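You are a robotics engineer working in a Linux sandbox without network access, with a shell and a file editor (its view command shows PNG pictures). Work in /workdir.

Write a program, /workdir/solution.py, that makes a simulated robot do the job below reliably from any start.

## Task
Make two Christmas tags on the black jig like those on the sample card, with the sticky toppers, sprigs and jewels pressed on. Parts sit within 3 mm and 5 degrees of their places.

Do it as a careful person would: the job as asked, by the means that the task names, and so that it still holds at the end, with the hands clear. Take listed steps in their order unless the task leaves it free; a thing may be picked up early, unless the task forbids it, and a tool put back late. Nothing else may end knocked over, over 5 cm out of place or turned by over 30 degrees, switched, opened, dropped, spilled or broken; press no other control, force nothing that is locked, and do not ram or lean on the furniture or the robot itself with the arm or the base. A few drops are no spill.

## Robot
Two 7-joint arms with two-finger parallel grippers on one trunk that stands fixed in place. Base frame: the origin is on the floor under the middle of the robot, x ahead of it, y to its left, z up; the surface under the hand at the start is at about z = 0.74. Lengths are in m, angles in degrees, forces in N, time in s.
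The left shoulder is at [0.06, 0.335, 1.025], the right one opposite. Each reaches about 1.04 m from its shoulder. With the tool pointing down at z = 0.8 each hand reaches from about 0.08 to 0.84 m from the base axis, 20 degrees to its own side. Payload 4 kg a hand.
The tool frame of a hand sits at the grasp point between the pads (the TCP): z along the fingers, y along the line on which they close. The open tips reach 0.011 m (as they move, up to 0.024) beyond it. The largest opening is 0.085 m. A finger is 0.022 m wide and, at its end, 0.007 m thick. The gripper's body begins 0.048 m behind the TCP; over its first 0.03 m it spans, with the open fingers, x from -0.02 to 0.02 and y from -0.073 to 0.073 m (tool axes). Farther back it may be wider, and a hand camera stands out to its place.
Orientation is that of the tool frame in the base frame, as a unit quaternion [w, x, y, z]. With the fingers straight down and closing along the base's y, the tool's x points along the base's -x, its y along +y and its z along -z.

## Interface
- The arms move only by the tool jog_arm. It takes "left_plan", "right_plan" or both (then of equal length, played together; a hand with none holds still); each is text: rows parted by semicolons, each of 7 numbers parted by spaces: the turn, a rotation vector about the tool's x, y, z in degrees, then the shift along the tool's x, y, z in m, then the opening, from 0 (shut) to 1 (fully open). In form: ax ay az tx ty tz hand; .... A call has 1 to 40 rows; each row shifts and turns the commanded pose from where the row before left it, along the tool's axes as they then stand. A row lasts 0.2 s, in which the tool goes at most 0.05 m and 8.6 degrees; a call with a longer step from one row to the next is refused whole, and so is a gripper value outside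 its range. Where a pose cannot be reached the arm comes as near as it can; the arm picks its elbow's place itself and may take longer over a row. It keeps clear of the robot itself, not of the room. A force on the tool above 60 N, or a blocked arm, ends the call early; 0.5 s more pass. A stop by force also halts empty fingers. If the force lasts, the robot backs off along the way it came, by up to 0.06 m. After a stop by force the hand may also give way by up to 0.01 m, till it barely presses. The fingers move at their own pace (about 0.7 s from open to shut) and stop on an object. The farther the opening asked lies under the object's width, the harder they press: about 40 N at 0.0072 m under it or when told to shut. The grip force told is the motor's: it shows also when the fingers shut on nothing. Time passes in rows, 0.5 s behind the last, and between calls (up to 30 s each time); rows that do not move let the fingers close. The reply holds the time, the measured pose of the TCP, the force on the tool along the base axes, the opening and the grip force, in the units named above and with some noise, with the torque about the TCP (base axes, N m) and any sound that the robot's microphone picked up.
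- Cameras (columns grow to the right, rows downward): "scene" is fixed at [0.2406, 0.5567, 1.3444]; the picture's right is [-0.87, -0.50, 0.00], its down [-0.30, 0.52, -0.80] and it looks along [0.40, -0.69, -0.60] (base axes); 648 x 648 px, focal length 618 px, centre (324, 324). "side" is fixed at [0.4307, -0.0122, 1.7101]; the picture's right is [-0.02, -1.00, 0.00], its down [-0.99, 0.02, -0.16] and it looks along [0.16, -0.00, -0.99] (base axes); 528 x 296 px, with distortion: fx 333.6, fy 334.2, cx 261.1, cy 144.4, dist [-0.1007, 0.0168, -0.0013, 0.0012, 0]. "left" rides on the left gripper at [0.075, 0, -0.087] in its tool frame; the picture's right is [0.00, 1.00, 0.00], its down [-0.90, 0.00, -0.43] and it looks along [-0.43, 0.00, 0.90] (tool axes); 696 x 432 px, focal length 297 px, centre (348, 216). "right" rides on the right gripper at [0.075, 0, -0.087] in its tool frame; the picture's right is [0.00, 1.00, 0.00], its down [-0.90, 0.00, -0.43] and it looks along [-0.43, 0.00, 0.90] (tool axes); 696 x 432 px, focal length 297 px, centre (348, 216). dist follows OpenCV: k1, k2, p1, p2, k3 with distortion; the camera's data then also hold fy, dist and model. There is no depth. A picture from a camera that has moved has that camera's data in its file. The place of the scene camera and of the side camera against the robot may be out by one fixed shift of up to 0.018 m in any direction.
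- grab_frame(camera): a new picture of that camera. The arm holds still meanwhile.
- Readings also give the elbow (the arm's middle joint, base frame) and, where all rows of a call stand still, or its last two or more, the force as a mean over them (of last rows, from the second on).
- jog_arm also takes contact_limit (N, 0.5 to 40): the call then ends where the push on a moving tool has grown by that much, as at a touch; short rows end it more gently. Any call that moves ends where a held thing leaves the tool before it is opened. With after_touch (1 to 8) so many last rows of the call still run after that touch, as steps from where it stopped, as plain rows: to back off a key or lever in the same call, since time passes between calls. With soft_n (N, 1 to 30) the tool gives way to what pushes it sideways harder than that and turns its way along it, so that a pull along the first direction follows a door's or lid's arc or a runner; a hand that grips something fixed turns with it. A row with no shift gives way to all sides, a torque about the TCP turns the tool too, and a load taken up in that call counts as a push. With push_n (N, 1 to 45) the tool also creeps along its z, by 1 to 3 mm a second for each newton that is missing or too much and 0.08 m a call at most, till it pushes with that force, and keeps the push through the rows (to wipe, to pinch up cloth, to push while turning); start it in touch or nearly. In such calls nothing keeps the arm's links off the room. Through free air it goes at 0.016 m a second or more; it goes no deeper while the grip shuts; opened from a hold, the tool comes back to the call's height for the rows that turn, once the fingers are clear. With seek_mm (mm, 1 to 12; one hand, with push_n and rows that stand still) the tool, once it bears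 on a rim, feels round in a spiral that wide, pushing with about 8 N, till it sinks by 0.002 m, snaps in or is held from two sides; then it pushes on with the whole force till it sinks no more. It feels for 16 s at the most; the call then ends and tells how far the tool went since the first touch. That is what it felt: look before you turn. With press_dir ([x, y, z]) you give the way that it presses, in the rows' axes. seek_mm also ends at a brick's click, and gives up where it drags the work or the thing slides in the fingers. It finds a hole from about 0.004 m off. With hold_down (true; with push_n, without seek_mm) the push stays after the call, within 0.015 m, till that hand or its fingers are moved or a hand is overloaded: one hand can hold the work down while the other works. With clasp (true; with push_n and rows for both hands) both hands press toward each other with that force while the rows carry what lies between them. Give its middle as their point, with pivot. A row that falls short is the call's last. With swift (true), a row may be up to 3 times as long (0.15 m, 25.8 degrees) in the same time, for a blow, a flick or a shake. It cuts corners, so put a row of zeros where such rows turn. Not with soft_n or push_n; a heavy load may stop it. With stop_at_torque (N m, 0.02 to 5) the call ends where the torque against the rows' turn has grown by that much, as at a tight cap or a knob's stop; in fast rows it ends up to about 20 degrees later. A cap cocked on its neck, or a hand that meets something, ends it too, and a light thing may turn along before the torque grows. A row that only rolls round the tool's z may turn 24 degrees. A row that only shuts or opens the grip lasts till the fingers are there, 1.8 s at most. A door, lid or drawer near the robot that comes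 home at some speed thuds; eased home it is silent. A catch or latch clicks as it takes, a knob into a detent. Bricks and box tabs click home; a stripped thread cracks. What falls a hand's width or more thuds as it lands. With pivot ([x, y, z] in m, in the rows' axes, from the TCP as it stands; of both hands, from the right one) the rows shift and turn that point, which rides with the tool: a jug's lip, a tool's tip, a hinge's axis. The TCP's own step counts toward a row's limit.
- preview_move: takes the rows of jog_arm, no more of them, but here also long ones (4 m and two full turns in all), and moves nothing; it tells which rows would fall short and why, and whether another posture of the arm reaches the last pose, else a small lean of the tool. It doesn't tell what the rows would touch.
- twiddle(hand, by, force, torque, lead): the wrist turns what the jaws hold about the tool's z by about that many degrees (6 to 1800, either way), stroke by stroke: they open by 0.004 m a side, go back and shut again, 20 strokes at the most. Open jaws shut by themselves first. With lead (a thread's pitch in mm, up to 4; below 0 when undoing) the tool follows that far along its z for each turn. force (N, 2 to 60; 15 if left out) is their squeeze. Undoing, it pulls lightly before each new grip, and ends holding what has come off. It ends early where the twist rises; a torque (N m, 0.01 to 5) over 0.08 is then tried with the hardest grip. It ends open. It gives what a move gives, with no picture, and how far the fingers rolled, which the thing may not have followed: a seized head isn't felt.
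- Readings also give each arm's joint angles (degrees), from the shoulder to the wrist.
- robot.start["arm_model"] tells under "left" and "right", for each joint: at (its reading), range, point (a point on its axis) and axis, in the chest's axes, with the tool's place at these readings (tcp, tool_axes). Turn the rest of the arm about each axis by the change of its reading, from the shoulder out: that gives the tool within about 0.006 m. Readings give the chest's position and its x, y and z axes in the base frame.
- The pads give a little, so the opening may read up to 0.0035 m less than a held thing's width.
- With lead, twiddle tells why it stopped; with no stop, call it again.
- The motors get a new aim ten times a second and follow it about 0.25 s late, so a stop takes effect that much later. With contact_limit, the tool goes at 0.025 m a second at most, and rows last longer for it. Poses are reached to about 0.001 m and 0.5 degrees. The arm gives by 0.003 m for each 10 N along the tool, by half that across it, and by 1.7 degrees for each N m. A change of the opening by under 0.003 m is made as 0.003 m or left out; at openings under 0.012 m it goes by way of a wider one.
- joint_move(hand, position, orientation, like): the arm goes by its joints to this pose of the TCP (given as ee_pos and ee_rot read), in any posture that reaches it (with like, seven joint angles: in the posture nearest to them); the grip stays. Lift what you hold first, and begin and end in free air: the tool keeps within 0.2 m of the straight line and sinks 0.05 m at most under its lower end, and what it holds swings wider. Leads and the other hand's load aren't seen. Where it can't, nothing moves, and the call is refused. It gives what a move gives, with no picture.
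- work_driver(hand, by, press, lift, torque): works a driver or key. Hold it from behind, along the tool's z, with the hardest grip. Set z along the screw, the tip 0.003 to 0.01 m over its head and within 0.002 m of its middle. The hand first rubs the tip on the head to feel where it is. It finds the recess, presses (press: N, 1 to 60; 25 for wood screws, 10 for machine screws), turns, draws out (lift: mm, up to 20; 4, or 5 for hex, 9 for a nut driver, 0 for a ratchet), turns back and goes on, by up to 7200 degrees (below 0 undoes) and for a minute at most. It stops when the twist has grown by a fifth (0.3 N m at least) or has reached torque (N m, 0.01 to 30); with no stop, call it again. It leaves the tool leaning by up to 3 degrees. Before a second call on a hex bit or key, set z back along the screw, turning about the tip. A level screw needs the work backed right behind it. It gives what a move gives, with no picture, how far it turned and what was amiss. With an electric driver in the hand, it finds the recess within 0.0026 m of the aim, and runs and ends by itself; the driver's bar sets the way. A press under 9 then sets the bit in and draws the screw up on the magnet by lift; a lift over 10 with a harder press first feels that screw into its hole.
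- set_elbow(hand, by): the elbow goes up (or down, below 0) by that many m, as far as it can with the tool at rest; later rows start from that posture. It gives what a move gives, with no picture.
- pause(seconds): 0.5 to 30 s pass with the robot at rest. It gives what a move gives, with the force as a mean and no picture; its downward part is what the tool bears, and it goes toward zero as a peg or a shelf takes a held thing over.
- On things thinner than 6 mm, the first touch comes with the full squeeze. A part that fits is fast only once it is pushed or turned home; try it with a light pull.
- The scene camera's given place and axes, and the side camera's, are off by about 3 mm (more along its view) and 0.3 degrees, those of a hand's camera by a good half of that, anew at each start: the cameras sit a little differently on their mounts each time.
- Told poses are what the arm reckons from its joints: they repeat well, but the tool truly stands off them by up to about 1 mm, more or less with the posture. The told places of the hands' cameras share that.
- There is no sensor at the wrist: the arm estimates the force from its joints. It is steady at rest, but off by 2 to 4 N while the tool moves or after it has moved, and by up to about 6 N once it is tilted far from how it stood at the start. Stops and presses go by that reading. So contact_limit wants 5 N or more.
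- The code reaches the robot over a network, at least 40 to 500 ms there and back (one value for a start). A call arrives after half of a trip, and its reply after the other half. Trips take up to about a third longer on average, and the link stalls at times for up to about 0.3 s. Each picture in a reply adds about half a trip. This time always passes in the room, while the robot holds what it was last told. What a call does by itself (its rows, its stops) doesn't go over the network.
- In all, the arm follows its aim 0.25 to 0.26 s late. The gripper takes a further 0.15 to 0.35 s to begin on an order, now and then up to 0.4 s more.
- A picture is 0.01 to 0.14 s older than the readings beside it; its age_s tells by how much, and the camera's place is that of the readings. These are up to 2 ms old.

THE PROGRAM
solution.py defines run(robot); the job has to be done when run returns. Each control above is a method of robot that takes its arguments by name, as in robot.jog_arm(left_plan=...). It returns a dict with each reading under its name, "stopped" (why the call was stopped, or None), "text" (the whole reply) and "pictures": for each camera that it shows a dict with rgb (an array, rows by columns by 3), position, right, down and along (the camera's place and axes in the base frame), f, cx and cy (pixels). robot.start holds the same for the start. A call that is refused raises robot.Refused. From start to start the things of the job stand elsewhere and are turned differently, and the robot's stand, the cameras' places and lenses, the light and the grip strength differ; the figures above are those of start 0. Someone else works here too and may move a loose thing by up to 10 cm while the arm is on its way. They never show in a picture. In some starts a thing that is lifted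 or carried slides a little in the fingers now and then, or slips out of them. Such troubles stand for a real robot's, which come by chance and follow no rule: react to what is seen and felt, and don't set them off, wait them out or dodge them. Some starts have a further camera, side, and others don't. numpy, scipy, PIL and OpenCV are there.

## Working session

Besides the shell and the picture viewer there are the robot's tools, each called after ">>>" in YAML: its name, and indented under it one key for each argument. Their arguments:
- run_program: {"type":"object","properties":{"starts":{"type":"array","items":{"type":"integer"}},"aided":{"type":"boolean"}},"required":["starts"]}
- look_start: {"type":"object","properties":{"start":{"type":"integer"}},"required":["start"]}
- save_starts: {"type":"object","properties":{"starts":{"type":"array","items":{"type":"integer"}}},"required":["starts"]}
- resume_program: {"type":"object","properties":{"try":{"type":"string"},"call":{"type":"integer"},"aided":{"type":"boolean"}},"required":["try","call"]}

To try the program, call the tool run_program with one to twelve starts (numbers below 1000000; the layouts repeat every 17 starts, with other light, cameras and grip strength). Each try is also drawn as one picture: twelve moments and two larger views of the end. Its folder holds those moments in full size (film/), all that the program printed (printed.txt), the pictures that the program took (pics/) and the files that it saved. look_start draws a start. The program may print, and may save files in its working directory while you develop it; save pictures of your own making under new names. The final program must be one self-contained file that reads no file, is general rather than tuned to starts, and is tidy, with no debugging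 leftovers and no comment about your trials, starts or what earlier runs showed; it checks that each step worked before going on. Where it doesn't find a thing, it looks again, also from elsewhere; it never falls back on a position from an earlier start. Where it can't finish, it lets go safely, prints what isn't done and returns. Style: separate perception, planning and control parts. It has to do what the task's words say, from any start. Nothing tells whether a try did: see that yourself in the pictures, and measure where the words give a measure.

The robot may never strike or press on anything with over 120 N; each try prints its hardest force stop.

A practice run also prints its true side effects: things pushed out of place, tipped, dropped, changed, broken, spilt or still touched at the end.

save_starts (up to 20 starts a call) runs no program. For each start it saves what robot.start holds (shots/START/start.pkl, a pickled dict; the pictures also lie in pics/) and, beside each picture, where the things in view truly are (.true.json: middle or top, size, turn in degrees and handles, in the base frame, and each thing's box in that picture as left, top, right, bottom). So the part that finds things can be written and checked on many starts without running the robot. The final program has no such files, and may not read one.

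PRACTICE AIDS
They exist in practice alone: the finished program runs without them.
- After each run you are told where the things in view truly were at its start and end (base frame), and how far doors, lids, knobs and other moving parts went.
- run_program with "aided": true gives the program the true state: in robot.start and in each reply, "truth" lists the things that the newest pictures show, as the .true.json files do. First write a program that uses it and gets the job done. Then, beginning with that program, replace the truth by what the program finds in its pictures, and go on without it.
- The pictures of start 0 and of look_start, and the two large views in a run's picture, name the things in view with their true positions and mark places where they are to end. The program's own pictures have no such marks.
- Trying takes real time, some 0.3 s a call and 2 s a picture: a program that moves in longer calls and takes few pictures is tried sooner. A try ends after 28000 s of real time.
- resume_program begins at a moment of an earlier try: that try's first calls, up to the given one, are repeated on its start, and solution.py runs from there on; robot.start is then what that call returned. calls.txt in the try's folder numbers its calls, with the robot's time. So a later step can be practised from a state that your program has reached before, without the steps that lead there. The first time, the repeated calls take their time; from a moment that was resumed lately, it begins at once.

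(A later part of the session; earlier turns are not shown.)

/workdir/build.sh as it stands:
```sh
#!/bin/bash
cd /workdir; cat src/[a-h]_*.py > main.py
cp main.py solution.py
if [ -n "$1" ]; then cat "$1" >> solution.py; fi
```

```bash
cd /workdir && cat src/b_perception.py src/d_planning.py
```

```text
# --------------------------------------------------------------------------------------
# Perception: pictures
# --------------------------------------------------------------------------------------

class View:
    """A picture from a hand camera that can be read at points in space."""

    def __init__(self, picture, tool, opening, mount_error, gains):
        """tool is the TCP's place and axes, mount_error the camera's offset from its told place
        in tool axes, and gains undo its colour cast."""
        self.tool = tool
        self.axes = np.array([picture["right"], picture["down"], picture["along"]], float)
        self.told_origin = np.array(picture["position"], float)
        self.mount_error = mount_error
        self.focal = picture["f"]
        self.centre = np.array([picture["cx"], picture["cy"]]) - 0.5
        rgb = cv2.GaussianBlur((picture["rgb"] * gains).astype(np.float32), (0, 0), 0.6)
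        self.image = np.dstack([rgb, self._past_the_gripper(rgb.shape[:2], opening)])

    @property
    def origin(self):
        return self.told_origin + self.tool[1] @ self.mount_error

    def _pixels(self, points):
        local = (points - self.origin) @ self.axes.T
        return local[..., :2] / np.maximum(local[..., 2:], 1e-3) * self.focal + self.centre

    def _past_the_gripper(self, shape, opening):
        """1 where the picture shows the room, 0 where it shows the gripper."""
        gap, tip = opening / 2 - 0.5 * MM, tip_reach(opening)
        blocks = [((-0.02, 0.02), (-0.04, 0.04), (-0.07, -0.055))]
        for side in (-1, 1):
            blocks += [((-0.0115, 0.0115), (side * gap, side * (gap + 0.009)), (tip - 0.04, tip)),
                       ((-0.009, 0.009), (side * gap, side * (gap + 0.015)), (tip - 0.04, tip - 0.006)),
                       ((-0.015, 0.016), (side * (gap + 0.001), side * (gap + 0.018)), (-0.06, tip - 0.036)),
                       ((-0.02, 0.021), (side * (gap + 0.002), side * (gap + 0.036)), (-0.06, tip - 0.049))]
        mask = np.ones(shape, np.float32)
        for block in blocks:
            corners = np.array(list(itertools.product(*block))) @ self.tool[1].T + self.tool[0]
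            cv2.fillConvexPoly(mask, cv2.convexHull(self._pixels(corners).round().astype(np.int32)), 0)
        return mask

    def read(self, points):
        """Colours at an array of points (rows, columns, 3), and which of them are in sight."""
        pixels = self._pixels(points).astype(np.float32)
        values = cv2.remap(self.image, pixels[..., 0], pixels[..., 1], cv2.INTER_LINEAR)
        return values[..., :3], values[..., 3] > 0.99

    def from_above(self, middle, radius, z, step):
        """The level z round middle as a map: its points, colours and which are in sight."""
        ticks = np.arange(-radius, radius, step)
        x, y = np.meshgrid(middle[0] + ticks, middle[1] + ticks, indexing="ij")
        points = np.dstack([x, y, np.full_like(x, z)])
        return (points, *self.read(points))


def chroma(rgb):
    """Colour without brightness."""
    return (rgb + 4) / (rgb + 4).sum(axis=-1, keepdims=True)


def contrast(first, second):
    """How much two colours differ: 0 for not at all, toward 1 for a strong edge."""
    step = np.linalg.norm(first - second, axis=-1) / ((first + second).mean(axis=-1) / 2 + 40)
    return step / (step + 0.25)


def colour_contrast(first, second):
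    """Like contrast, but a change of hue counts for much more than one of brightness."""
    hue = np.linalg.norm(chroma(first) - chroma(second), axis=-1) / 0.04
    brightness = np.log((first.sum(axis=-1) + 30) / (second.sum(axis=-1) + 30)) / 0.35
    step = np.hypot(hue, brightness)
    return step / (step + 1.5)


def weighted_mean(values, weights):
    return (values * weights).sum(axis=1) / np.maximum(weights.sum(axis=1), 1e-6)


class Drawing:
    """A small top view of a thing, in mm about its middle."""
    STEP = 0.125

    def __init__(self, half_size):
        self.half = int(half_size / self.STEP)
        self.rgb = np.zeros((2 * self.half + 1, 2 * self.half + 1, 3), np.uint8)

    @property
    def mask(self):
        return self.rgb.any(axis=2)

    def _cells(self, points):
        return (np.array(points, float)[:, ::-1] / self.STEP + self.half).round().astype(np.int32)

    def polygon(self, colour, corners):
        cv2.fillPoly(self.rgb, [self._cells(corners)], colour)

    def box(self, colour, x, y, half_x, half_y):
        self.polygon(colour, [(x + a * half_x, y + b * half_y) for a, b in ((1, 1), (1, -1), (-1, -1), (-1, 1))])

    def stroke(self, colour, width, points):
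        """A smooth line through points; a single point gives a dot."""
        points = np.array(points, float)
        if len(points) > 2:
            along = np.r_[0, np.cumsum(np.linalg.norm(np.diff(points, axis=0), axis=1) ** 0.5)]
            points = CubicSpline(along, points, bc_type="natural")(np.linspace(0, along[-1], 200))
        cells = self._cells(np.vstack([points, points[-1:]]))
        cv2.polylines(self.rgb, [cells], False, colour, int(width / self.STEP))

    def backing(self, colour, border, rounding=2.0):
        """Lay a sheet under what is drawn, cut out with this border."""
        grown = ndimage.distance_transform_edt(~self.mask) * self.STEP < border + rounding
        sheet = ndimage.distance_transform_edt(ndimage.binary_fill_holes(grown)) * self.STEP > rounding
        self.rgb[sheet & ~self.mask] = colour

    def outline(self):
        """Points along the outer edge, in m."""
        contours, _ = cv2.findContours(self.mask.astype(np.uint8), cv2.RETR_EXTERNAL, cv2.CHAIN_APPROX_NONE)
        return (max(contours, key=len)[::4, 0, ::-1] - self.half) * self.STEP * MM

    def render(self, step, yaw=0.0):
        """Colours and mask on a grid of this step (m), for the thing turned by yaw."""
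        shrink = self.STEP * MM / step
        size = 2 * int(self.half * shrink / 2) * 2 + 1
        layers = np.dstack([self.rgb, self.mask]).astype(np.float32)
        layers = cv2.resize(layers, (2 * size, 2 * size), interpolation=cv2.INTER_AREA)
        scale = shrink * len(self.rgb) / (2 * size)
        matrix = cv2.getRotationMatrix2D((size - 0.5, size - 0.5), np.degrees(yaw), scale)
        matrix[:, 2] += (size - 1) / 2 - (size - 0.5)
        layers = cv2.warpAffine(layers, matrix, (size, size))
        return layers[..., :3] / np.maximum(layers[..., 3:], 1e-3), layers[..., 3] > 0.8


# --------------------------------------------------------------------------------------
# Planning
# --------------------------------------------------------------------------------------

@dataclass(frozen=True)
class Part:
    """A kind of part and how it may be handled."""
    shape: Shape
    step: int     # the leaflet's step in which it is put on
    holds: tuple  # (yaw of the hand, middle of the contact along the pad, allowed shifts of the pad)
    wall: float   # height of the sides that the pads can bear on
    clearance: float = 1.1 * MM  # of the fingertips over its underside, to keep them off the glue


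def holds(*rows):
    """Holds in degrees and mm, each also with the hand turned half round."""
    return tuple((np.radians(yaw + half), sign * middle * MM, tuple(MM * np.array(shifts)))
                 for yaw, middle, shifts in rows for half, sign in ((0, 1), (180, -1)))


TAG_HOLDS = holds((0, 0, (0, -12, 12, -24, 24)))
TOPPER_HOLDS = holds((0, 10, (0,)))
SPRIG_SHIFTS = (0, -2, 2, -4, 4, -6, 6)
JEWEL_HOLDS = holds(*((yaw, 0, SPRIG_SHIFTS) for yaw in range(-90, 90, 9)))

TAGS = [Part(shape, 2, TAG_HOLDS, 2 * MM, -6 * MM) for shape in (BURGUNDY_TAG, RAINBOW_TAG)]

# What goes on each tag, in an order that leaves room for the fingers.
TRIMMINGS = {
    RAINBOW_TAG: [Part(BERRY_SPRIG, 3, holds((90, -2, (0,)), (0, 0, SPRIG_SHIFTS)), 3.8 * MM),
                  Part(FIR_SPRIG, 3, holds((0, 0, SPRIG_SHIFTS)), 3.8 * MM),
                  Part(WHITE_TOPPER, 3, TOPPER_HOLDS, 4.2 * MM),
                  Part(SILVER_JEWEL, 4, JEWEL_HOLDS, Jewel.WALL)],
    BURGUNDY_TAG: [Part(GOLD_TOPPER, 3, TOPPER_HOLDS, 4.2 * MM),
                   *3 * [Part(GOLD_JEWEL, 4, JEWEL_HOLDS, Jewel.WALL)]],
}

APPROACH_GAP = 3.5 * MM
RELEASE_GAP = 1.8 * MM
DODGE = 0.7 * MM
LEAST_OVERLAP = 1.9 * MM   # of a pad and the side that it bears on
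PEDESTAL_ROOM = 6 * MM     # for the fingertips under the edge of a part on its pedestal
REACH_MARGIN = MM * np.array([4, 0, 20, 0])
CROWN_OPENING = 9 * MM     # of the fingers that press on the slopes of a jewel
PITCHES = np.radians([0, *(sign * size for size in (3, 6, 9, 12, 15, 18, 21, 24) for sign in (1, -1))])


@dataclass
class Grip:
    """How a thing is held: the TCP's pose in the thing's frame, the hand's pitch, and the width held."""
    pose: np.ndarray
    pitch: float
    width: float

    @property
    def clearance(self):
        """The height of the fingertips' lowest corner over the thing's underside."""
        return self.pose[2] - tip_drop(self.width, self.pitch)

    @property
    def depth(self):
        """How far the fingertips stand out under the thing."""
        return max(-self.clearance, 0)


@dataclass
class Transfer:
    """A way to take a part and to lay it."""
    grip: Grip
    spin: float         # the turn that a jewel is taken to have when gripped
    offset: np.ndarray  # from the part's place, to make room for the fingers
    gap: float          # between each finger and the part on the way down to it


def tool_axes(yaw, pitch):
    """Fingers down; at yaw 0 they close along y and a pitch leans their tips forward."""
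    cos, sin = np.cos(pitch), np.sin(pitch)
    return turn(yaw) @ np.array([[-cos, 0, sin], [0, 1, 0], [-sin, 0, -cos]])


def beyond_reach(side, pose, pitch):
    """The level vector by which pose lies beyond the reach of the left (1) or right (-1) arm."""
    wrist = pose[:3] - WRIST_TO_TCP * tool_axes(pose[3], pitch)[:, 2] - SHOULDER * [1, side, 1]
    out = np.hypot(wrist[0], wrist[1])
    return wrist * [1, 1, 0] * max(1 - np.sqrt(WRIST_REACH ** 2 - wrist[2] ** 2) / out, 0)


def least_pitch(side, pose):
    """The smallest pitch that brings the hand as near to pose as any does."""
    pitches = np.radians([0, 5, -5, 10, -10, 15, -15, 20, -20, 25, -25])
    return min(pitches, key=lambda pitch: np.linalg.norm(beyond_reach(side, pose, pitch)) + 0.08 * abs(pitch))


def bearing(side, point):
    """The direction in which an arm stretches to reach point."""
    return np.arctan2(point[1] - side * SHOULDER[1], point[0] - SHOULDER[0])


def unwound(side, yaw):
    """The yaw on the one turn that this arm's wrist has: mostly to its own side."""
    return side * (wrap(side * yaw - np.radians(125)) + np.radians(125))


def easy_yaw(side, point):
    """A yaw that looks ahead and keeps the wrist off its stop."""
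    return side * max(side * bearing(side, point) + np.radians(12), 0)


def awkwardness(side, tcp):
    """A cost for turning the hand far from ahead, or toward the wrist's stop."""
    past_stop = side * (bearing(side, tcp) - unwound(side, tcp[3]))
    return 0.5 * unwound(side, tcp[3]) ** 2 + 25 * max(past_stop, 0)


def make_grip(part, yaw, middle, shift, pitch, room):
    """The grip on a part with this much room under it, or None where the pads would not get enough of it."""
    outline = part.shape.outline @ turn(yaw)[:2, :2]
    across = outline[np.abs(outline[:, 0] - middle - shift) < FINGER_HALF_WIDTH, 1]
    slope = np.sin(pitch)
    highest = part.wall - LEAST_OVERLAP + shift * slope - FINGER_HALF_WIDTH * abs(slope)
    if highest < -room:
        return None
    tip_height = np.clip(part.clearance, -room, highest) + FINGER_HALF_WIDTH * abs(slope)
    tip = np.array([middle + shift, (across.max() + across.min()) / 2, tip_height])
    tcp = tip - tip_reach(np.ptp(across)) * np.array([slope, 0, -np.cos(pitch)])
    return Grip(np.r_[turn(yaw) @ tcp, yaw], pitch, np.ptp(across))


def finger_room(tcp, grip, gap, obstacles):
    """How far each finger, opened by gap, stays from obstacles (n, 2); below 0 where it meets them."""
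    local = (obstacles - tcp[:2]) @ turn(tcp[3])[:2, :2]
    along = np.abs(local[:, :1] - (tip_reach(grip.width) - 3 * MM) * np.sin(grip.pitch)) - FINGER_HALF_WIDTH
    half = (FINGER_THICKNESS + gap) / 2
    across = np.abs(local[:, 1:] * [1, -1] - grip.width / 2 - half) - half
    outside = np.hypot(np.maximum(along, 0), np.maximum(across, 0))
    return np.min(outside + np.minimum(np.maximum(along, across), 0), axis=0, initial=np.inf)


def finger_middles(tcp, opening):
    """The spots (2, 2) under the middles of the two fingers."""
    return np.array([compose(tcp, [0, side * (opening + FINGER_THICKNESS) / 2, 0, 0])[:2] for side in (-1, 1)])


def crowding(tcp, grip, gap, obstacles):
    """A cost for fingers that come near obstacles."""
    return float(np.sum(np.maximum(3.5 - finger_room(tcp, grip, gap, obstacles) / MM, 0) ** 2))


def pin_footprints(pad):
    rims = np.vstack([circle_edges(pin[:2], pin[2], 0, 12)[:, :3] for pin in PAD_PINS])
    return spread(pad, rims)[0, :, :2]


def reachable_grip(part, side, ends, hold, room):
    """The most upright grip of this hold with which the arm reaches the part at all of ends."""
    for pitch in PITCHES:
        grip = make_grip(part, *hold, pitch, room)
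        if grip and not any(beyond_reach(side, compose(end, grip.pose) + REACH_MARGIN, pitch).any() for end in ends):
            return grip
    return None


def plan_transfers(part, side, source, target, near_source, near_target, raised):
    """Ways for an arm to take a part from source to target past obstacles, best first.
    raised tells that the part lies on its pedestal, with room under its edges."""
    near_source, near_target = (points[np.linalg.norm(points - pose[:2], axis=1) < 0.06]
                                for points, pose in ((near_source, source), (near_target, target)))
    plans = []
    for (yaw, middle, shifts), spin in itertools.product(part.holds, range(part.shape.symmetry)):
        spun = source + [0, 0, 0, 2 * np.pi * spin / part.shape.symmetry]
        for shift in shifts:
            grip = reachable_grip(part, side, (spun, target), (yaw, middle, shift), PEDESTAL_ROOM * raised)
            if grip is None:
                continue
            taking = compose(spun, grip.pose)
            room = finger_room(taking, grip, 0, near_source).min()
            gap = np.clip(room - 1 * MM, RELEASE_GAP, APPROACH_GAP)
            cost = (30 * abs(grip.pitch) + 0.5 * abs(shift) / MM + 5 * max(part.clearance - grip.clearance, 0) / MM
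                    + 2 * (spin != 0) + awkwardness(side, taking) + crowding(taking, grip, APPROACH_GAP, near_source))
            for dodge in (0, -DODGE, DODGE):
                offset = np.r_[turn(yaw) @ [0, dodge, 0], 0]
                laying = compose(compose(target, offset), grip.pose)
                extra = 2 * (dodge != 0) + awkwardness(side, laying) + crowding(laying, grip, RELEASE_GAP, near_target)
                plans.append((cost + extra, Transfer(grip, spun[3] - source[3], offset, gap)))
    return [plan for _, plan in sorted(plans, key=lambda item: item[0])]


def make_touch(shape, yaw, shift, pitch):
    """How the fingertips bear on a laid part: shut on a flat top, or astride a jewel's crown,
    which does not cling to them as a flat top may."""
    if isinstance(shape, Jewel):
        opening, edge = CROWN_OPENING, -shift
        height = np.interp(opening / 2, *shape.profile[:0:-1].T)
    else:
        opening, edge, height = 0, np.sign(pitch) * FINGER_HALF_WIDTH, shape.height
    tcp = height * UP - tool_axes(yaw, pitch) @ [edge, 0, tip_reach(opening)]
    return Grip(np.r_[tcp, yaw], pitch, opening)


def plan_press(shape, side, pose, obstacles):
    """The best way for an arm to press on a part that lies at pose among obstacles, or None."""
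    obstacles = obstacles[np.linalg.norm(obstacles - pose[:2], axis=1) < 0.04]
    options = []
    for yaw, shift in itertools.product(np.radians(range(0, 360, 15)), MM * np.array([0, -2.5, 2.5, -5, 5])):
        touches = (make_touch(shape, yaw, shift, pitch) for pitch in PITCHES)
        touch = next((touch for touch in touches
                      if not beyond_reach(side, compose(pose, touch.pose) + REACH_MARGIN, touch.pitch).any()), None)
        if touch:
            tcp = compose(pose, touch.pose)
            overhang = max(2 * FINGER_HALF_WIDTH + 8 * MM - np.ptp(shape.outline @ turn(yaw)[:2, 0]), 0)
            options.append((30 * abs(touch.pitch) + (0.5 * abs(shift) + overhang) / MM + awkwardness(side, tcp)
                            + crowding(tcp, touch, 0, obstacles), touch))
    return min(options, key=lambda option: option[0], default=(0, None))[1]
```

```bash
cd /workdir && cat src/c_models.py
```

```text
# --------------------------------------------------------------------------------------
# Perception: how things look, and where they lie
# --------------------------------------------------------------------------------------

# Qualities of a match from which on it is trusted, or worth a closer look.
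SURE, LIKELY = 0.55, 0.38


class Shape:
    """A flat thing. Subclasses say how well poses of it fit a picture."""
    symmetry = 1
    map_step = 0.7 * MM

    def __init__(self, name, drawing, height):
        self.name, self.drawing, self.height = name, drawing, height
        self.in_hand = self  # how it looks between the fingers
        self.outline = drawing.outline()
        self.radius = np.linalg.norm(self.outline, axis=1).max()
        self.is_large = self.radius > 40 * MM  # enough for its size in a picture to tell its height
        inside = (np.argwhere(drawing.mask[::16, ::16]) * 16 - drawing.half) * drawing.STEP * MM
        self.cover = np.pad(np.vstack([self.outline, inside]), ((0, 0), (0, 1)))

    def score(self, view, poses, blur):
        """For each pose a measure to maximise; blur (m) widens its peak."""
        raise NotImplementedError

    def quality(self, view, pose):
        """From 0 to 1: how surely the thing is seen at this pose."""
        raise NotImplementedError

    def features(self, rgb):
        return rgb

    def template(self, yaw):
        return self.drawing.render(self.map_step, yaw)

    def likeness(self, rgb, seen, yaws):
        """For each cell of a map, how like the thing it looks, and at which yaw."""
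        image = self.features(rgb).astype(np.float32)
        image[~seen] = image[seen].mean(axis=0)
        maps = []
        for yaw in yaws:
            colours, mask = self.template(yaw)
            padded = cv2.copyMakeBorder(image, *[len(mask) // 2] * 4, cv2.BORDER_REPLICATE)
            match = cv2.matchTemplate(padded, self.features(colours).astype(np.float32),
                                      cv2.TM_CCOEFF_NORMED, mask=mask.astype(np.uint8))
            maps.append(np.where(np.abs(match) <= 1, match, 0))
        return np.max(maps, axis=0), np.asarray(yaws)[np.argmax(maps, axis=0)]


class Printed(Shape):
    """A thing known by the picture on its face."""

    def __init__(self, name, drawing, height, face):
        super().__init__(name, drawing, height)
        step = np.sqrt(drawing.mask.sum() / 1400) * drawing.STEP * MM
        colours, mask = drawing.render(step)
        cells = np.argwhere(mask) - len(mask) // 2
        self.points = np.c_[cells * step, np.full(len(cells), face)]
        self.colours = colours[mask]

    def score(self, view, poses, blur=0):
        rgb, seen = view.read(spread(poses, self.points))
        weights = seen[..., None].astype(np.float32)
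        found, wanted = ((c - weighted_mean(c, weights)[:, None]) * weights for c in (rgb, self.colours[None]))
        norm = np.sqrt((found ** 2).sum(axis=(1, 2)) * (wanted ** 2).sum(axis=(1, 2)))
        return (found * wanted).sum(axis=(1, 2)) / (norm + 1) * np.minimum(seen.mean(axis=1) / 0.45, 1)

    def quality(self, view, pose):
        rgb, seen = view.read(spread(pose, self.points))
        if not seen.any():
            return 0.0
        off_colour = np.linalg.norm(chroma(rgb[seen].mean(axis=0)) - chroma(self.colours[seen[0]].mean(axis=0)))
        return float(self.score(view, pose)[0] - 6 * max(off_colour - 0.08, 0))


class Edged(Shape):
    """A thing known by its edges: rows of x, y, z, the outward normal's x and y, and the
    depth of a wall under the edge that looks like the top."""
    least_seen = 0.3

    def __init__(self, name, drawing, height, edges):
        super().__init__(name, drawing, height)
        self.edges = edges
        self.normals = np.pad(edges[:, 3:5], ((0, 0), (0, 1)))

    def edge(self, inner, outer):
        return contrast(inner, outer)

    def _strength(self, view, poses, width, shift=0.0):
        """Contrast across each edge, moved outward by shift, and whether it is in sight."""
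        points = spread(poses, self.edges[:, :3])
        normals = spread(poses, self.edges[:, :3] + self.normals) - points
        faces_camera = ((view.origin - points) * normals).sum(axis=-1) > 0
        points[..., 2] -= faces_camera * self.edges[:, 5]
        return self._across(view, points + shift * normals, width * normals)

    def _across(self, view, points, steps):
        inner, inner_seen = view.read(points - steps)
        outer, outer_seen = view.read(points + steps)
        return self.edge(inner, outer), inner_seen & outer_seen

    def score(self, view, poses, blur):
        width = max(blur, np.linalg.norm(view.origin - np.atleast_2d(poses)[0, :3]) / view.focal)
        strength, seen = self._strength(view, poses, width)
        return weighted_mean(strength, seen) * np.minimum(seen.mean(axis=1) / self.least_seen, 1)

    def quality(self, view, pose):
        """The share of the edges that are stronger than what lies just beside them."""
        width = 1.2 * np.linalg.norm(view.origin - pose[:3]) / view.focal
        strength, seen = self._strength(view, pose, width)
        beside = np.maximum(*(self._strength(view, pose, width, side * 3 * width)[0] for side in (-1, 1)))
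        sharp = (strength > beside) & (strength > 0.2)
        return float(weighted_mean(sharp, seen)[0] * min(seen.mean() / self.least_seen, 1))


class Tag(Edged):
    map_step = 1.5 * MM

    def features(self, rgb):
        return chroma(rgb)

    def edge(self, inner, outer):
        return colour_contrast(inner, outer)

    def template(self, yaw):
        """The tag within a neutral border."""
        colours, mask = super().template(yaw)
        colours[~mask] = 100
        return colours, ndimage.binary_dilation(mask, iterations=4)

    def quality(self, view, pose):
        colours, mask = self.drawing.render(4 * MM)
        cells = np.argwhere(mask) - len(mask) // 2
        rgb, seen = view.read(spread(pose, np.c_[cells * 4 * MM, np.full(len(cells), self.height)]))
        alike = np.linalg.norm(chroma(rgb) - chroma(colours[mask]), axis=-1) < 0.17
        return super().quality(view, pose) * min(weighted_mean(alike, seen)[0] / 0.5, 1)


class Jewel(Edged):
    """A round faceted stone, known by its colour and by the rim of its crown."""
    symmetry = 10
    least_seen = 0.45
    map_step = 0.6 * MM
    RADIUS, WALL, HEIGHT = 6.0 * MM, 3.3 * MM, 6.5 * MM
    profile = np.array([(RADIUS, 0), (RADIUS, WALL), (4.6 * MM, 5.3 * MM), (2.85 * MM, HEIGHT)])
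    facet_damping = 0.5

    def __init__(self, name, colour, colour_range):
        drawing = Drawing(8)
        drawing.stroke(colour, 2 * self.RADIUS / MM, [(0, 0)])
        super().__init__(name, drawing, self.HEIGHT, circle_edges((0, 0), self.RADIUS, self.WALL, 64))
        self.tint, self.colour_range = chroma(np.array(colour, float)), colour_range
        self.crown = np.vstack([circle_edges((0, 0), r * MM, 5 * MM, 8 * r)[:, :3] for r in (1, 2, 3, 4)])

    def _has_colour(self, rgb):
        """From 0 to 1."""
        return 1 / (1 + (np.linalg.norm(chroma(rgb) - self.tint, axis=-1) / self.colour_range) ** 4)

    def _colour_share(self, view, pose):
        rgb, seen = view.read(spread(pose, self.crown))
        return weighted_mean(self._has_colour(rgb), seen)[0]

    def _rim(self, view, poses):
        """Points along the outline that the stone has from this camera."""
        places = np.atleast_2d(poses)[:, None, :3]
        ray = places[0, 0] - view.origin
        spans = self.profile[:, 0] - np.outer(self.normals @ ray / ray[2], self.profile[:, 1])
        radius, z = self.profile[np.argmax(spans, axis=1)].T
        return places + radius[:, None] * self.normals + z[:, None] * UP

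    def edge(self, inner, outer):
        """Facets differ in brightness alone, so edges within the stone's colour count for little."""
        within = self.facet_damping * self._has_colour(outer)
        return colour_contrast(inner, outer) * self._has_colour(inner) * (1 - within)

    def _strength(self, view, poses, width, shift=0.0):
        return self._across(view, self._rim(view, poses) + shift * self.normals, width * self.normals)

    def likeness(self, rgb, seen, yaws):
        """How well the stone's colour fills a disc, and how it stands out on its weaker sides."""
        def shifted(offset):
            return cv2.warpAffine(rgb, np.c_[np.eye(2), -offset[::-1] / self.map_step], seen.shape[::-1])

        ring = np.sort([self.edge(shifted(normal * (self.RADIUS - 2.4 * MM)), shifted(normal * (self.RADIUS + 2.4 * MM)))
                        for normal in self.edges[::4, 3:5]], axis=0)
        disc = self.drawing.render(self.map_step)[1].astype(np.float32)
        coloured = cv2.filter2D(self._has_colour(rgb) * seen, -1, disc / disc.sum())
        return 4 * ring[:10].mean(axis=0) * np.minimum(coloured / 0.6, 1), np.full(seen.shape, yaws[len(yaws) // 2])

    def quality(self, view, pose):
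        return super().quality(view, pose) * min(self._colour_share(view, pose) / 0.5, 1)


class Mirror(Jewel):
    """A colourless stone. Its wall looks like the ground, and glare on its top can outshine its rim."""
    profile = Jewel.profile[1:]
    facet_damping = 0.7

    def quality(self, view, pose):
        """High where it stands out all round by more than the ground varies, and is no darker."""
        (inner, inner_seen), (outer, outer_seen), (beyond, _) = (
            view.read(self._rim(view, pose) + shift * MM * self.normals) for shift in (-2.5, 1, 3))
        step = colour_contrast(inner, outer) * self._has_colour(inner)
        stands_out = (step > np.maximum(colour_contrast(outer, beyond), 0.3)) & inner_seen & outer_seen
        brightness = min(inner.mean() / (0.9 * outer.mean() + 1), 1)
        return float((stands_out.mean() * brightness * min(self._colour_share(view, pose) / 0.85, 1)) ** 2)


class HeldMirror(Mirror):
    """A colourless stone between the black fingers: it is dark but for its flat top."""
    least_seen = 0.8

    def edge(self, inner, outer):
        return contrast(inner, outer) * (outer.sum(axis=-1) > inner.sum(axis=-1))

    def _strength(self, view, poses, width, shift=0.0):
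        """Contrast across the far side of its outline and the near side of its top."""
        places, normals = np.atleast_2d(poses)[:, None, :3], self.normals
        ray = places[0, 0] - view.origin
        far = normals @ ray / np.hypot(ray[0], ray[1]) > 0.6
        rim, rim_seen = super()._strength(view, poses, width, shift)
        top_edge = places + (self.profile[-1, 0] + shift) * normals + self.HEIGHT * UP
        top, top_seen = self._across(view, top_edge, -width * normals)
        return np.where(far, rim, top), np.where(far, rim_seen, top_seen)

    def quality(self, view, pose):
        return Edged.quality(self, view, pose)


def circle_edges(middle, radius, z, count):
    angles = np.arange(count) * 2 * np.pi / count
    normals = np.c_[np.cos(angles), np.sin(angles)]
    return np.c_[middle + radius * normals, np.full(count, z), normals, np.zeros(count)]


def polygon_edges(corners, z, wall):
    """Edge samples along a polygon (mm, anticlockwise), leaving out its rounded corners."""
    corners, rows = np.array(corners, float) * MM, []
    for start, end in zip(corners, np.roll(corners, -1, axis=0)):
        length = np.linalg.norm(end - start)
        along = (end - start) / length
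        rows += [[*(start + s * along), z, along[1], -along[0], wall]
                 for s in np.linspace(2.5 * MM, length - 2.5 * MM, int(length / MM))]
    return np.array(rows)


def rectangle(y, half_x, half_y):
    return [(half_x, y - half_y), (half_x, y + half_y), (-half_x, y + half_y), (-half_x, y - half_y)]


TAG_CORNERS = [(53, -14), (53, 14), (37.5, 29), (-53, 29), (-53, -29), (37.5, -29)]
PAD_COLOUR = (122, 126, 128)
BURGUNDY = [(110, 28, 42)]
RAINBOW = [(175, 115, 162), (152, 110, 147), (122, 102, 127), (104, 117, 126), (105, 139, 129), (122, 153, 109),
           (163, 163, 95), (179, 146, 92), (182, 133, 107), (180, 117, 119), (195, 125, 134)]
JOY_SCRIPT = [
    [(13.9, 12.6), (4.1, 12.1), (-10.0, 11.1), (-19.8, 13.6), (-23.0, 18.6), (-19.5, 21.6), (-13.6, 18.4),
     (-8.9, 12.6), (-1.6, 4.4)],
    [(-2.1, 3.7), (-1.4, 5.0), (13.5, 6.0), (14.8, 2.1), (6.7, 0.0), (-0.1, 0.5), (-2.3, 2.5)],
    [(1.6, -1.3), (4.9, -4.8)],
    [(19.6, -3.8), (16.2, -4.5), (7.7, -4.4), (4.4, -8.0), (7.8, -11.3)],
    [(23.2, -9.8), (17.2, -9.9), (3.4, -11.7), (-9.5, -9.7), (-12.8, -4.6), (-8.5, -1.9), (-1.4, -7.4),
     (1.3, -10.9), (13.2, -20.8), (20.4, -20.3), (22.2, -17.7)]]


def draw_tag(drawing, bands, x=0, y=0):
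    """A tag whose colour runs through the bands from its foot to its hole."""
    blank = Drawing(drawing.half * drawing.STEP)
    blank.polygon((1, 1, 1), np.add(TAG_CORNERS, (x, y)))
    rows, columns = np.nonzero(blank.mask)
    along = (rows - drawing.half) * drawing.STEP - x
    for channel, values in enumerate(np.transpose(bands)):
        drawing.rgb[rows, columns, channel] = np.interp(along, np.linspace(-50, 50, len(bands)), values)


def make_tag(name, bands):
    drawing = Drawing(70)
    draw_tag(drawing, bands)
    hole = circle_edges((PAD_PINS[0, 0], 0), 2.85 * MM, 2 * MM, 16)
    return Tag(name, drawing, 2 * MM, np.vstack([polygon_edges(TAG_CORNERS, 2 * MM, 2 * MM), hole]))


def make_topper(name, script, sheet, scale):
    drawing = Drawing(36)
    drawing.stroke(script, 3.4 * scale, [(17.7 * scale, 12.8 * scale)])
    for line in JOY_SCRIPT:
        drawing.stroke(script, 2.3 * scale, np.multiply(line, scale))
    drawing.backing(sheet, 1.6)
    return Printed(name, drawing, 5.4 * MM, 5.4 * MM)


def make_berry_sprig():
    drawing, green, red = Drawing(22), (40, 100, 60), (170, 25, 32)
    drawing.stroke(green, 1.2, [(0, 15.6), (0, -11.5)])
    for side in (-1, 1):
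        drawing.stroke(green, 4.0, [(1.4 * side, 8.7), (4.2 * side, 4.6)])
        drawing.stroke(green, 3.9, [(1.3 * side, 1.6), (3.9 * side, -2.7)])
        drawing.stroke(red, 4.9, [(3.2 * side, -8.9)])
    drawing.stroke(red, 4.9, [(0, -13.9)])
    drawing.backing((200, 198, 188), 1.5)
    return Printed("berry sprig", drawing, 5.0 * MM, 4.6 * MM)


def make_fir_sprig():
    drawing, white = Drawing(22), (200, 198, 188)
    drawing.stroke(white, 1.25, [(0, 14.8), (0, -14.2)])
    for k, side in itertools.product(range(8), (-1, 1)):
        drawing.stroke(white, 1.25, [(0, 11.5 - 3.49 * k), ((6.2 - 0.6 * k) * side, 6.9 - 3.1 * k)])
    drawing.backing((25, 68, 40), 1.1)
    return Printed("fir sprig", drawing, 5.0 * MM, 5.0 * MM)


def make_jig():
    drawing, plate, pads = Drawing(125), rectangle(0, 66, 89), [rectangle(y, 50, 25) for y in (-43, 43)]
    drawing.polygon((110, 120, 122), rectangle(0, 74, 97))
    drawing.polygon((48, 50, 54), plate)
    for pad in pads:
        drawing.polygon(PAD_COLOUR, pad)
    edges = [polygon_edges(plate, 8.2 * MM, 8.2 * MM)[::2]] + [polygon_edges(pad, PAD_TOP, 0) for pad in pads]
    jig = Edged("jig", drawing, PAD_TOP, np.vstack(edges))
    jig.map_step = 2 * MM
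    return jig


def make_sample_card():
    drawing, card = Drawing(115), rectangle(0, 62, 80)
    drawing.polygon((110, 120, 122), rectangle(0, 70, 88))
    drawing.polygon((200, 198, 186), card)
    draw_tag(drawing, RAINBOW, 6, 43)
    draw_tag(drawing, BURGUNDY, 6, -43)
    shape = Edged("sample card", drawing, CARD_TOP, polygon_edges(card, CARD_TOP, 0))
    shape.map_step = 2 * MM
    return shape


JIG = make_jig()
SAMPLE_CARD = make_sample_card()
RAINBOW_TAG = make_tag("rainbow tag", RAINBOW)
BURGUNDY_TAG = make_tag("burgundy tag", BURGUNDY)
WHITE_TOPPER = make_topper("white topper", (220, 216, 205), (148, 142, 154), 1.0)
GOLD_TOPPER = make_topper("gold topper", (185, 155, 90), (110, 62, 72), 0.985)
BERRY_SPRIG = make_berry_sprig()
FIR_SPRIG = make_fir_sprig()
SILVER_JEWEL = Mirror("silver jewel", (150, 150, 150), 0.04)
SILVER_JEWEL.in_hand = HeldMirror("silver jewel", (150, 150, 150), 0.04)
GOLD_JEWEL = Jewel("gold jewel", (180, 130, 24), 0.11)


def refine(shape, views, pose, start=0.8 * MM, free_height=False):
    """Climb from pose to the best fit of the shape in all the views."""
    ray = pose[:3] - np.mean([view.origin for view in views], axis=0)
    moves = [[1, 0, 0, 0], [0, 1, 0, 0]]
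    if shape.symmetry == 1:
        moves.append([0, 0, 0, 1 / shape.radius])
    if free_height:
        moves.append([*(2 * ray / ray[2]), 0])
    moves = np.array(list(itertools.product((0, -1, 1), repeat=len(moves)))) @ np.array(moves)
    step = start
    while step > 0.04 * MM:
        for _ in range(8):
            poses = pose + step * moves
            best = np.argmax(sum(shape.score(view, poses, step) for view in views))
            pose = poses[best]
            if best == 0:
                break
        step /= 2
    return pose


def scores(shape, view, poses, blur):
    return np.concatenate([shape.score(view, poses[i:i + 200], blur) for i in range(0, len(poses), 200)])


def turns(shape, swing, step):
    """Yaws within swing either way that move the shape's edge by about step."""
    count = int(swing * shape.radius / step) if shape.symmetry == 1 else 0
    return swing * np.arange(-count, count + 1) / max(count, 1)


def track(shape, view, guess, reach=6 * MM, swing=np.radians(12)):
    """The best pose of the shape near a guess, and its quality."""
    step = 1.5 * MM if shape.is_large else 1 * MM
    shifts = step * np.arange(-int(reach / step), int(reach / step) + 1)
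    poses = guess + np.array(list(itertools.product(shifts, shifts, [0], turns(shape, swing, 1.5 * step))))
    pose = refine(shape, [view], poses[np.argmax(scores(shape, view, poses, step))], step / 2)
    return pose, shape.quality(view, pose)


def track_held(shape, view, gripped, hand_yaw, floor):
    """The pose of a held shape that was gripped at a pose, and its quality. It lies midway
    between the pads, but may have turned or slid along them, or down as far as floor."""
    drops = [0, 2, 4, 6] if shape.is_large else [0]
    slides = np.array(list(itertools.product(range(-6, 7), (-0.8, 0, 0.8), drops, turns(shape, np.radians(12), 1.5 * MM))))
    poses = gripped + np.c_[slides[:, :3] * [MM, MM, -MM] @ turn(hand_yaw).T, slides[:, 3]]
    best = np.argmax(scores(shape, view, poses, 1 * MM) * (1 - 0.025 * np.abs(slides[:, 0])))
    pose = refine(shape, [view], poses[best], 0.5 * MM, free_height=shape.is_large)
    quality, drop = shape.quality(view, pose), gripped[2] - pose[2]
    if not shape.is_large:
        across = turn(hand_yaw)[:, 1]
        off_middle = (pose - gripped)[:3] @ across
        pose[:3] -= across * (off_middle - np.clip(off_middle, -0.5 * MM, 0.5 * MM))
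        # A small thing that slid down looks as if it had come toward the camera.
        drift = (along_sight(view, shape, pose, pose[2] - 1 * MM) - pose)[:2]
        drop = (gripped - pose)[:2] @ drift / (drift @ drift) * MM
    z = gripped[2] if abs(drop) < 1.5 * MM or (drop < 0 and not shape.is_large) else max(gripped[2] - drop, floor)
    return along_sight(view, shape, pose, z), quality


def search(shape, view, middle, radius, yaw_range=np.radians(24), count=3):
    """Poses of the shape at the height of middle and within radius of it, with their
    qualities, best first."""
    points, rgb, seen = view.from_above(middle, radius + shape.radius, middle[2] + 0.7 * shape.height, shape.map_step)
    if seen.mean() < 0.01:
        return []
    steps = int(np.ceil(yaw_range / np.radians(8)))
    likeness, yaws = shape.likeness(rgb, seen, middle[3] + yaw_range * np.arange(-steps, steps + 1) / max(steps, 1))
    likeness[~seen | (np.linalg.norm(points[..., :2] - middle[:2], axis=-1) > radius)] = 0
    peaks = np.argwhere((likeness == ndimage.maximum_filter(likeness, int(1.5 * shape.radius / shape.map_step)))
                        & (likeness > 0.25))
    found = []
    for cell in sorted(map(tuple, peaks), key=lambda cell: -likeness[cell])[:count]:
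        pose = refine(shape, [view], np.r_[points[cell][:2], middle[2], yaws[cell]], 2 * shape.map_step)
        found.append((pose, shape.quality(view, pose)))
    return sorted(found, key=lambda item: -item[1])


def along_sight(view, shape, pose, z):
    """The pose at height z in which the shape would be seen where it is seen at pose."""
    ray = pose[:3] + 0.7 * shape.height * UP - view.origin
    return pose + np.r_[ray * (z - pose[2]) / ray[2], 0]


def triangulate(shape, sightings):
    """The pose, height included, of a shape seen as (view, pose) from two or more places."""
    lift = 0.7 * shape.height * UP
    rays = [pose[:3] + lift - view.origin for view, pose in sightings]
    flatten = [np.eye(3) - np.outer(ray, ray) / (ray @ ray) for ray in rays]
    meeting = np.linalg.solve(sum(flatten), sum(m @ view.origin for m, (view, _) in zip(flatten, sightings)))
    start = np.r_[meeting - lift, sightings[-1][1][3]]
    return refine(shape, [view for view, _ in sightings], start, 0.4 * MM, free_height=True)


def agreed_poses(shape, views, middle, radius, count, allowed=lambda pose: True):
    """The count allowed poses near middle that the views bear out best, or none."""
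    poses = []
    for view in views:
        for pose, _ in search(shape, view, middle, radius, count=count + shape.symmetry):
            if allowed(pose) and all(apart(pose, other) > shape.radius / 2 for other in poses):
                poses.append(refine(shape, views, pose))
    ratings = [sorted(shape.quality(view, pose) for view in views)[-2] for pose in poses]
    best = [poses[k] for k in np.argsort(ratings)[::-1][:count] if ratings[k] > LIKELY]
    return best if len(best) == count else []


def share_followed(shape, pose, before, after):
    """How much of the hand's shift between two views a thing at pose has gone along with: 0 to 1."""
    step, shares = 0.5 * MM, np.linspace(-0.25, 1.25, 13)
    mask = ndimage.binary_dilation(np.pad(shape.drawing.render(step)[1], 4), iterations=4)
    cells = np.argwhere(mask) - len(mask) // 2
    points = spread(pose, np.c_[cells * step, np.full(len(cells), 0.7 * shape.height)])
    old, old_seen = before.read(points)
    new, new_seen = after.read(points + shares[:, None, None] * (after.origin - before.origin))
    seen = old_seen & new_seen.all(axis=0)
    return shares[np.argmin(weighted_mean(colour_contrast(old, new), seen))]


def footprints(things):
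    """Points (n, 2) that cover things given as (shape, pose)."""
    return np.vstack([np.empty((0, 2))] + [spread(pose, shape.cover)[0, :, :2] for shape, pose in things])


def read_trimmings(tag, shapes, views, guess):
    """The pose of a finished tag and the poses of its trimmings, in the order of shapes; or None."""
    poses = agreed_poses(tag, views, guess, 0.02, 1)
    if not poses:
        return None
    base, found = poses[0], []

    def is_bare(pose):
        return (np.all(np.abs(relative(base, pose)[:2]) < tag.outline.max(axis=0) - 4 * MM)
                and np.all(np.linalg.norm(footprints(found) - pose[:2], axis=1) > 4 * MM))

    for shape in dict.fromkeys(shapes):
        poses = agreed_poses(shape, views, base + [0, 0, tag.height, 0], 0.05, shapes.count(shape), is_bare)
        if not poses:
            return None
        found += [(shape, pose) for pose in poses]
    return base, [pose for _, pose in found]


def colour_gains(view, jig):
    """Gains that give the jig's pads their own colour in this camera."""
    spots = MM * np.array(list(itertools.product(range(-35, 36, 5), (-55, -43, -31, 31, 43, 55), [PAD_TOP / MM])))
    rgb, seen = view.read(spread(jig, spots))
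    return chroma(np.array(PAD_COLOUR, float)) / chroma(np.median(rgb[seen], axis=0))
```

```bash
cd /workdir && ./build.sh dev.py && ./py -c "import solution" ; ls runs | tail -3
```

```text
039_start8
039_start9
040_start3
```

>>> run_program:
  starts: [13,5,7,8]
  aided: true

```text
start 13: the program ran to its end; ended at 1245 s after 629 calls; force stops 0; side effects: joy stone s is still touched; picture: runs/041_start13/film.png
truly, at the start (base frame, m): thick rainbow tag middle [0.748, 0.144, 0.763], turned -92.0 degrees; white joy topper middle [0.597, 0.115, 0.765], turned -92.0 degrees; fir sprig middle [0.781, 0.071, 0.765], turned -92.0 degrees; berry sprig middle [0.726, 0.072, 0.765], turned -92.0 degrees; silver jewel middle [0.671, 0.073, 0.765], turned -92.0 degrees; thick burgundy tag middle [0.707, -0.312, 0.763], turned -92.0 degrees; gold joy topper middle [0.558, -0.274, 0.765], turned -92.0 degrees; gold jewel middle [0.744, -0.241, 0.765], turned -92.0 degrees; gold jewel middle [0.689, -0.239, 0.765], turned -92.0 degrees; gold jewel middle [0.634, -0.237, 0.765], turned -92.0 degrees; burgundy trimmings board middle [0.643, -0.277, 0.751], turned -92.0 degrees; red album page middle [0.659, 0.28, 0.757], turned -90.0 degrees; letter s block middle [0.645, -0.39, 0.752], turned -85.0 degrees; rainbow trimmings board middle [0.682, 0.113, 0.751], turned -92.0 degrees; gold album cover middle [0.745, 0.28, 0.757], turned -90.0 degrees; letter r block middle [0.645, -0.455, 0.752], turned -88.0 degrees
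truly, at the end (base frame, m): thick rainbow tag middle [0.548, -0.121, 0.741], turned -43.0 degrees; white joy topper middle [0.546, -0.125, 0.744], turned -43.0 degrees; fir sprig middle [0.567, -0.097, 0.745], turned -35.0 degrees; berry sprig middle [0.515, -0.146, 0.744], turned -42.0 degrees; silver jewel middle [0.391, 0.415, 0.984], turned 105.0 degrees; thick burgundy tag middle [0.4, -0.15, 0.741], turned -90.0 degrees; gold joy topper middle [0.397, -0.15, 0.745], turned -90.0 degrees; gold jewel middle [0.372, -0.167, 0.745], turned -89.0 degrees; gold jewel middle [0.432, -0.136, 0.745], turned -89.0 degrees; gold jewel middle [0.36, -0.143, 0.745], turned -89.0 degrees; letter s block middle [0.645, -0.39, 0.752], turned -85.0 degrees; letter r block middle [0.645, -0.455, 0.752], turned -88.0 degrees; burgundy trimmings board middle [0.643, -0.279, 0.751], turned -92.0 degrees; red album page middle [0.659, 0.28, 0.757], turned -90.0 degrees; album back middle [0.705, 0.46, 0.751], turned -90.0 degrees; letter x block middle [0.725, -0.39, 0.752], turned -93.0 degrees
berry sprig on the rainbow tag: it slipped from the fingers
silver jewel CLING followed v89 -0.25 TRUE 640 -53 z758 yaw 111 tilt 18
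silver jewel CLING followed v92 0.50 TRUE 642 -52 z760 yaw 111 tilt 1
silver jewel CLING followed v94 -0.12 TRUE 640 -54 z759 yaw 100 tilt 21
silver jewel CLING followed v97 1.25 TRUE 641 -52 z761 yaw 100 tilt 2
silver jewel CLING followed v99 0.62 TRUE 642 -53 z762 yaw 101 tilt 6
silver jewel CLING followed v101 0.88 TRUE 642 -53 z760 yaw 101 tilt 4
silver jewel CLING followed v103 1.12 TRUE 642 -53 z762 yaw 101 tilt 5
silver jewel CLING followed v105 0.88 TRUE 641 -53 z760 yaw 101 tilt 3
silver jewel CLING followed v107 0.62 TRUE 642 -53 z762 yaw 101 tilt 6
silver jewel on the rainbow tag: it clings to the fingers
silver jewel on the rainbow tag: its tag is not on the pins
rainbow tag: it was not found within reach
rainbow tag: it was not found within reach
rainbow tag: it was not found within reach
Not done: rainbow tag, berry sprig on the rainbow tag, fir sprig on the rainbow tag, white topper on the rainbow tag, silver jewel on the rainbow tag
END t 1206.0 cpu 403 call 614
FINAL thick burgundy tag z [0.756, 0.758] gold j 1.8/1, gold j 1.3, gold j 0.8, gold j 0.9
BONDS tilt 80 gold t ok, gold j ok, gold j ok, gold j ok

start 5: the program ran to its end; ended at 794 s after 470 calls; force stops 0; side effects: none; picture: runs/041_start5/film.png
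truly, at the start (base frame, m): thick rainbow tag middle [0.59, 0.241, 0.763], turned -84.0 degrees; white joy topper middle [0.444, 0.192, 0.765], turned -84.0 degrees; fir sprig middle [0.632, 0.173, 0.765], turned -84.0 degrees; berry sprig middle [0.577, 0.166, 0.765], turned -84.0 degrees; silver jewel middle [0.523, 0.16, 0.765], turned -84.0 degrees; thick burgundy tag middle [0.613, -0.202, 0.763], turned -85.0 degrees; gold joy topper middle [0.461, -0.182, 0.765], turned -85.0 degrees; gold jewel middle [0.641, -0.126, 0.765], turned -85.0 degrees; gold jewel middle [0.586, -0.131, 0.765], turned -85.0 degrees; gold jewel middle [0.532, -0.136, 0.765], turned -85.0 degrees; letter s block middle [0.495, -0.29, 0.752], turned -85.0 degrees; burgundy trimmings board middle [0.545, -0.175, 0.751], turned -85.0 degrees; letter x block middle [0.575, -0.29, 0.752], turned -93.0 degrees; letter r block middle [0.495, -0.355, 0.752], turned -88.0 degrees; red wedge middle [0.575, -0.355, 0.75], turned -90.0 degrees; letter e block middle [0.655, -0.29, 0.752], turned -95.0 degrees
truly, at the end (base frame, m): thick rainbow tag middle [0.402, 0.149, 0.755], turned -90.0 degrees; white joy topper middle [0.398, 0.149, 0.757], turned -90.0 degrees; fir sprig middle [0.431, 0.152, 0.766], turned -82.0 degrees; berry sprig middle [0.362, 0.158, 0.748], turned -90.0 degrees; silver jewel middle [0.371, 0.13, 0.751], turned 55.0 degrees; thick burgundy tag middle [0.402, -0.15, 0.753], turned -90.0 degrees; gold joy topper middle [0.38, -0.146, 0.752], turned -84.0 degrees; gold jewel middle [0.362, -0.144, 0.749], turned -90.0 degrees; gold jewel middle [0.626, -0.081, 0.743], turned 94.0 degrees; gold jewel middle [0.373, -0.167, 0.75], turned -88.0 degrees; red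 album page middle [0.509, 0.38, 0.757], turned -90.0 degrees; letter r block middle [0.495, -0.355, 0.752], turned -88.0 degrees; letter s block middle [0.495, -0.29, 0.752], turned -85.0 degrees; red wedge middle [0.575, -0.355, 0.75], turned -90.0 degrees; gold album cover middle [0.595, 0.38, 0.757], turned -90.0 degrees; type holder middle [0.555, -0.48, 0.748], turned -90.0 degrees
berry sprig on the rainbow tag: the left arm did not get there (stopped in row 3 (left hand): the held thing left the tool; the commanded pose is now the measured one)
Both tags are made.
END t 713.3 cpu 85 call 438
FINAL thick burgundy tag z [0.756, 0.758] gold j 1.3/0, gold j 1.9, gold j 0.2, gold j 1.3
BONDS tilt 80 gold t LOST, gold j ok, gold j LOST, gold j ok
FINAL thick rainbow tag z [0.756, 0.758] white  1.2/0, fir sp 0.4/-0, berry 0.9/0, silver 1.0
BONDS tilt 80 berry  ok, fir sp ok, white  ok, silver ok

start 7: the program ran to its end; ended at 722 s after 443 calls; force stops 0; side effects: none; picture: runs/041_start7/film.png
truly, at the start (base frame, m): thick rainbow tag middle [0.725, 0.205, 0.763], turned -89.0 degrees; white joy topper middle [0.575, 0.17, 0.765], turned -89.0 degrees; fir sprig middle [0.76, 0.134, 0.765], turned -89.0 degrees; berry sprig middle [0.706, 0.132, 0.765], turned -89.0 degrees; silver jewel middle [0.651, 0.131, 0.765], turned -89.0 degrees; thick burgundy tag middle [0.648, -0.244, 0.763], turned -90.0 degrees; gold joy topper middle [0.498, -0.211, 0.765], turned -90.0 degrees; gold jewel middle [0.682, -0.17, 0.765], turned -90.0 degrees; gold jewel middle [0.627, -0.171, 0.765], turned -90.0 degrees; gold jewel middle [0.572, -0.171, 0.765], turned -90.0 degrees; red album page middle [0.559, 0.33, 0.757], turned -90.0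 degrees; burgundy trimmings board middle [0.583, -0.211, 0.751], turned -90.0 degrees; letter s block middle [0.545, -0.34, 0.752], turned -85.0 degrees; gold album cover middle [0.645, 0.33, 0.757], turned -90.0 degrees; page rest middle [0.645, 0.33, 0.748], turned -90.0 degrees; letter x block middle [0.625, -0.34, 0.752], turned -93.0 degrees
truly, at the end (base frame, m): thick rainbow tag middle [0.402, 0.149, 0.741], turned -90.0 degrees; white joy topper middle [0.398, 0.149, 0.745], turned -89.0 degrees; fir sprig middle [0.433, 0.152, 0.744], turned -81.0 degrees; berry sprig middle [0.362, 0.157, 0.745], turned -89.0 degrees; silver jewel middle [0.371, 0.13, 0.745], turned 55.0 degrees; thick burgundy tag middle [0.4, -0.151, 0.748], turned -90.0 degrees; gold joy topper middle [0.396, -0.151, 0.751], turned -90.0 degrees; gold jewel middle [0.37, -0.168, 0.748], turned -89.0 degrees; gold jewel middle [0.359, -0.145, 0.747], turned -89.0 degrees; gold jewel middle [0.43, -0.136, 0.756], turned -89.0 degrees; letter r block middle [0.545, -0.405, 0.752], turned -88.0 degrees; letter s block middle [0.545, -0.34, 0.752], turned -85.0 degrees; red album page middle [0.559, 0.33, 0.757], turned -90.0 degrees; red wedge middle [0.625, -0.405, 0.75], turned -90.0 degrees; letter x block middle [0.625, -0.34, 0.752], turned -93.0 degrees; gold album cover middle [0.645, 0.33, 0.757], turned -90.0 degrees
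Both tags are made.
END t 640.5 cpu 84 call 410
FINAL thick burgundy tag z [0.756, 0.758] gold j 1.2/1, gold j 1.3, gold j 0.9, gold j 0.2
BONDS tilt 80 gold t ok, gold j ok, gold j ok, gold j ok
FINAL thick rainbow tag z [0.756, 0.758] white  0.2/0, fir sp 0.4/-0, berry 1.1/0, silver 1.6
BONDS tilt 80 berry  ok, fir sp ok, white  ok, silver ok

start 8: the program ran to its end; ended at 744 s after 481 calls; force stops 0; side effects: none; picture: runs/041_start8/film.png
truly, at the start (base frame, m): thick rainbow tag middle [0.713, 0.131, 0.763], turned -93.0 degrees; white joy topper middle [0.562, 0.105, 0.765], turned -93.0 degrees; fir sprig middle [0.745, 0.058, 0.765], turned -93.0 degrees; berry sprig middle [0.69, 0.059, 0.765], turned -93.0 degrees; silver jewel middle [0.635, 0.062, 0.765], turned -93.0 degrees; thick burgundy tag middle [0.653, -0.301, 0.763], turned -95.0 degrees; gold joy topper middle [0.507, -0.254, 0.765], turned -95.0 degrees; gold jewel middle [0.695, -0.232, 0.765], turned -95.0 degrees; gold jewel middle [0.64, -0.227, 0.765], turned -95.0 degrees; gold jewel middle [0.586, -0.221, 0.765], turned -95.0 degrees; red album page middle [0.609, 0.28, 0.757], turned -90.0 degrees; rainbow trimmings board middle [0.647, 0.101, 0.751], turned -93.0 degrees; gold album cover middle [0.695, 0.28, 0.757], turned -90.0 degrees; page rest middle [0.695, 0.28, 0.748], turned -90.0 degrees; burgundy trimmings board middle [0.592, -0.262, 0.751], turned -95.0 degrees; letter s block middle [0.595, -0.39, 0.752], turned -85.0 degrees
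truly, at the end (base frame, m): thick rainbow tag middle [0.4, 0.15, 0.741], turned -90.0 degrees; white joy topper middle [0.397, 0.149, 0.744], turned -90.0 degrees; fir sprig middle [0.431, 0.153, 0.745], turned -82.0 degrees; berry sprig middle [0.36, 0.159, 0.744], turned -89.0 degrees; silver jewel middle [0.368, 0.132, 0.745], turned 22.0 degrees; thick burgundy tag middle [0.402, -0.152, 0.741], turned -90.0 degrees; gold joy topper middle [0.398, -0.152, 0.745], turned -90.0 degrees; gold jewel middle [0.374, -0.169, 0.745], turned -89.0 degrees; gold jewel middle [0.433, -0.138, 0.745], turned -89.0 degrees; gold jewel middle [0.36, -0.146, 0.745], turned -89.0 degrees; letter s block middle [0.595, -0.39, 0.752], turned -85.0 degrees; letter r block middle [0.595, -0.455, 0.752], turned -88.0 degrees; red album page middle [0.609, 0.28, 0.757], turned -90.0 degrees; burgundy trimmings board middle [0.592, -0.263, 0.751], turned -96.0 degrees; letter x block middle [0.675, -0.39, 0.752], turned -93.0 degrees; album back middle [0.655, 0.46, 0.751], turned -90.0 degrees
silver jewel on the rainbow tag: it is not in its place
Both tags are made.
END t 662.2 cpu 93 call 446
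FINAL thick burgundy tag z [0.756, 0.758] gold j 0.7/1, gold j 1.6, gold j 0.9, gold j 1.4
BONDS tilt 80 gold t ok, gold j ok, gold j ok, gold j ok
FINAL thick rainbow tag z [0.756, 0.758] white  1.6/0, fir sp 0.4/-0, berry 1.1/1, silver 1.0
BONDS tilt 80 berry  ok, fir sp ok, white  ok, silver ok
```

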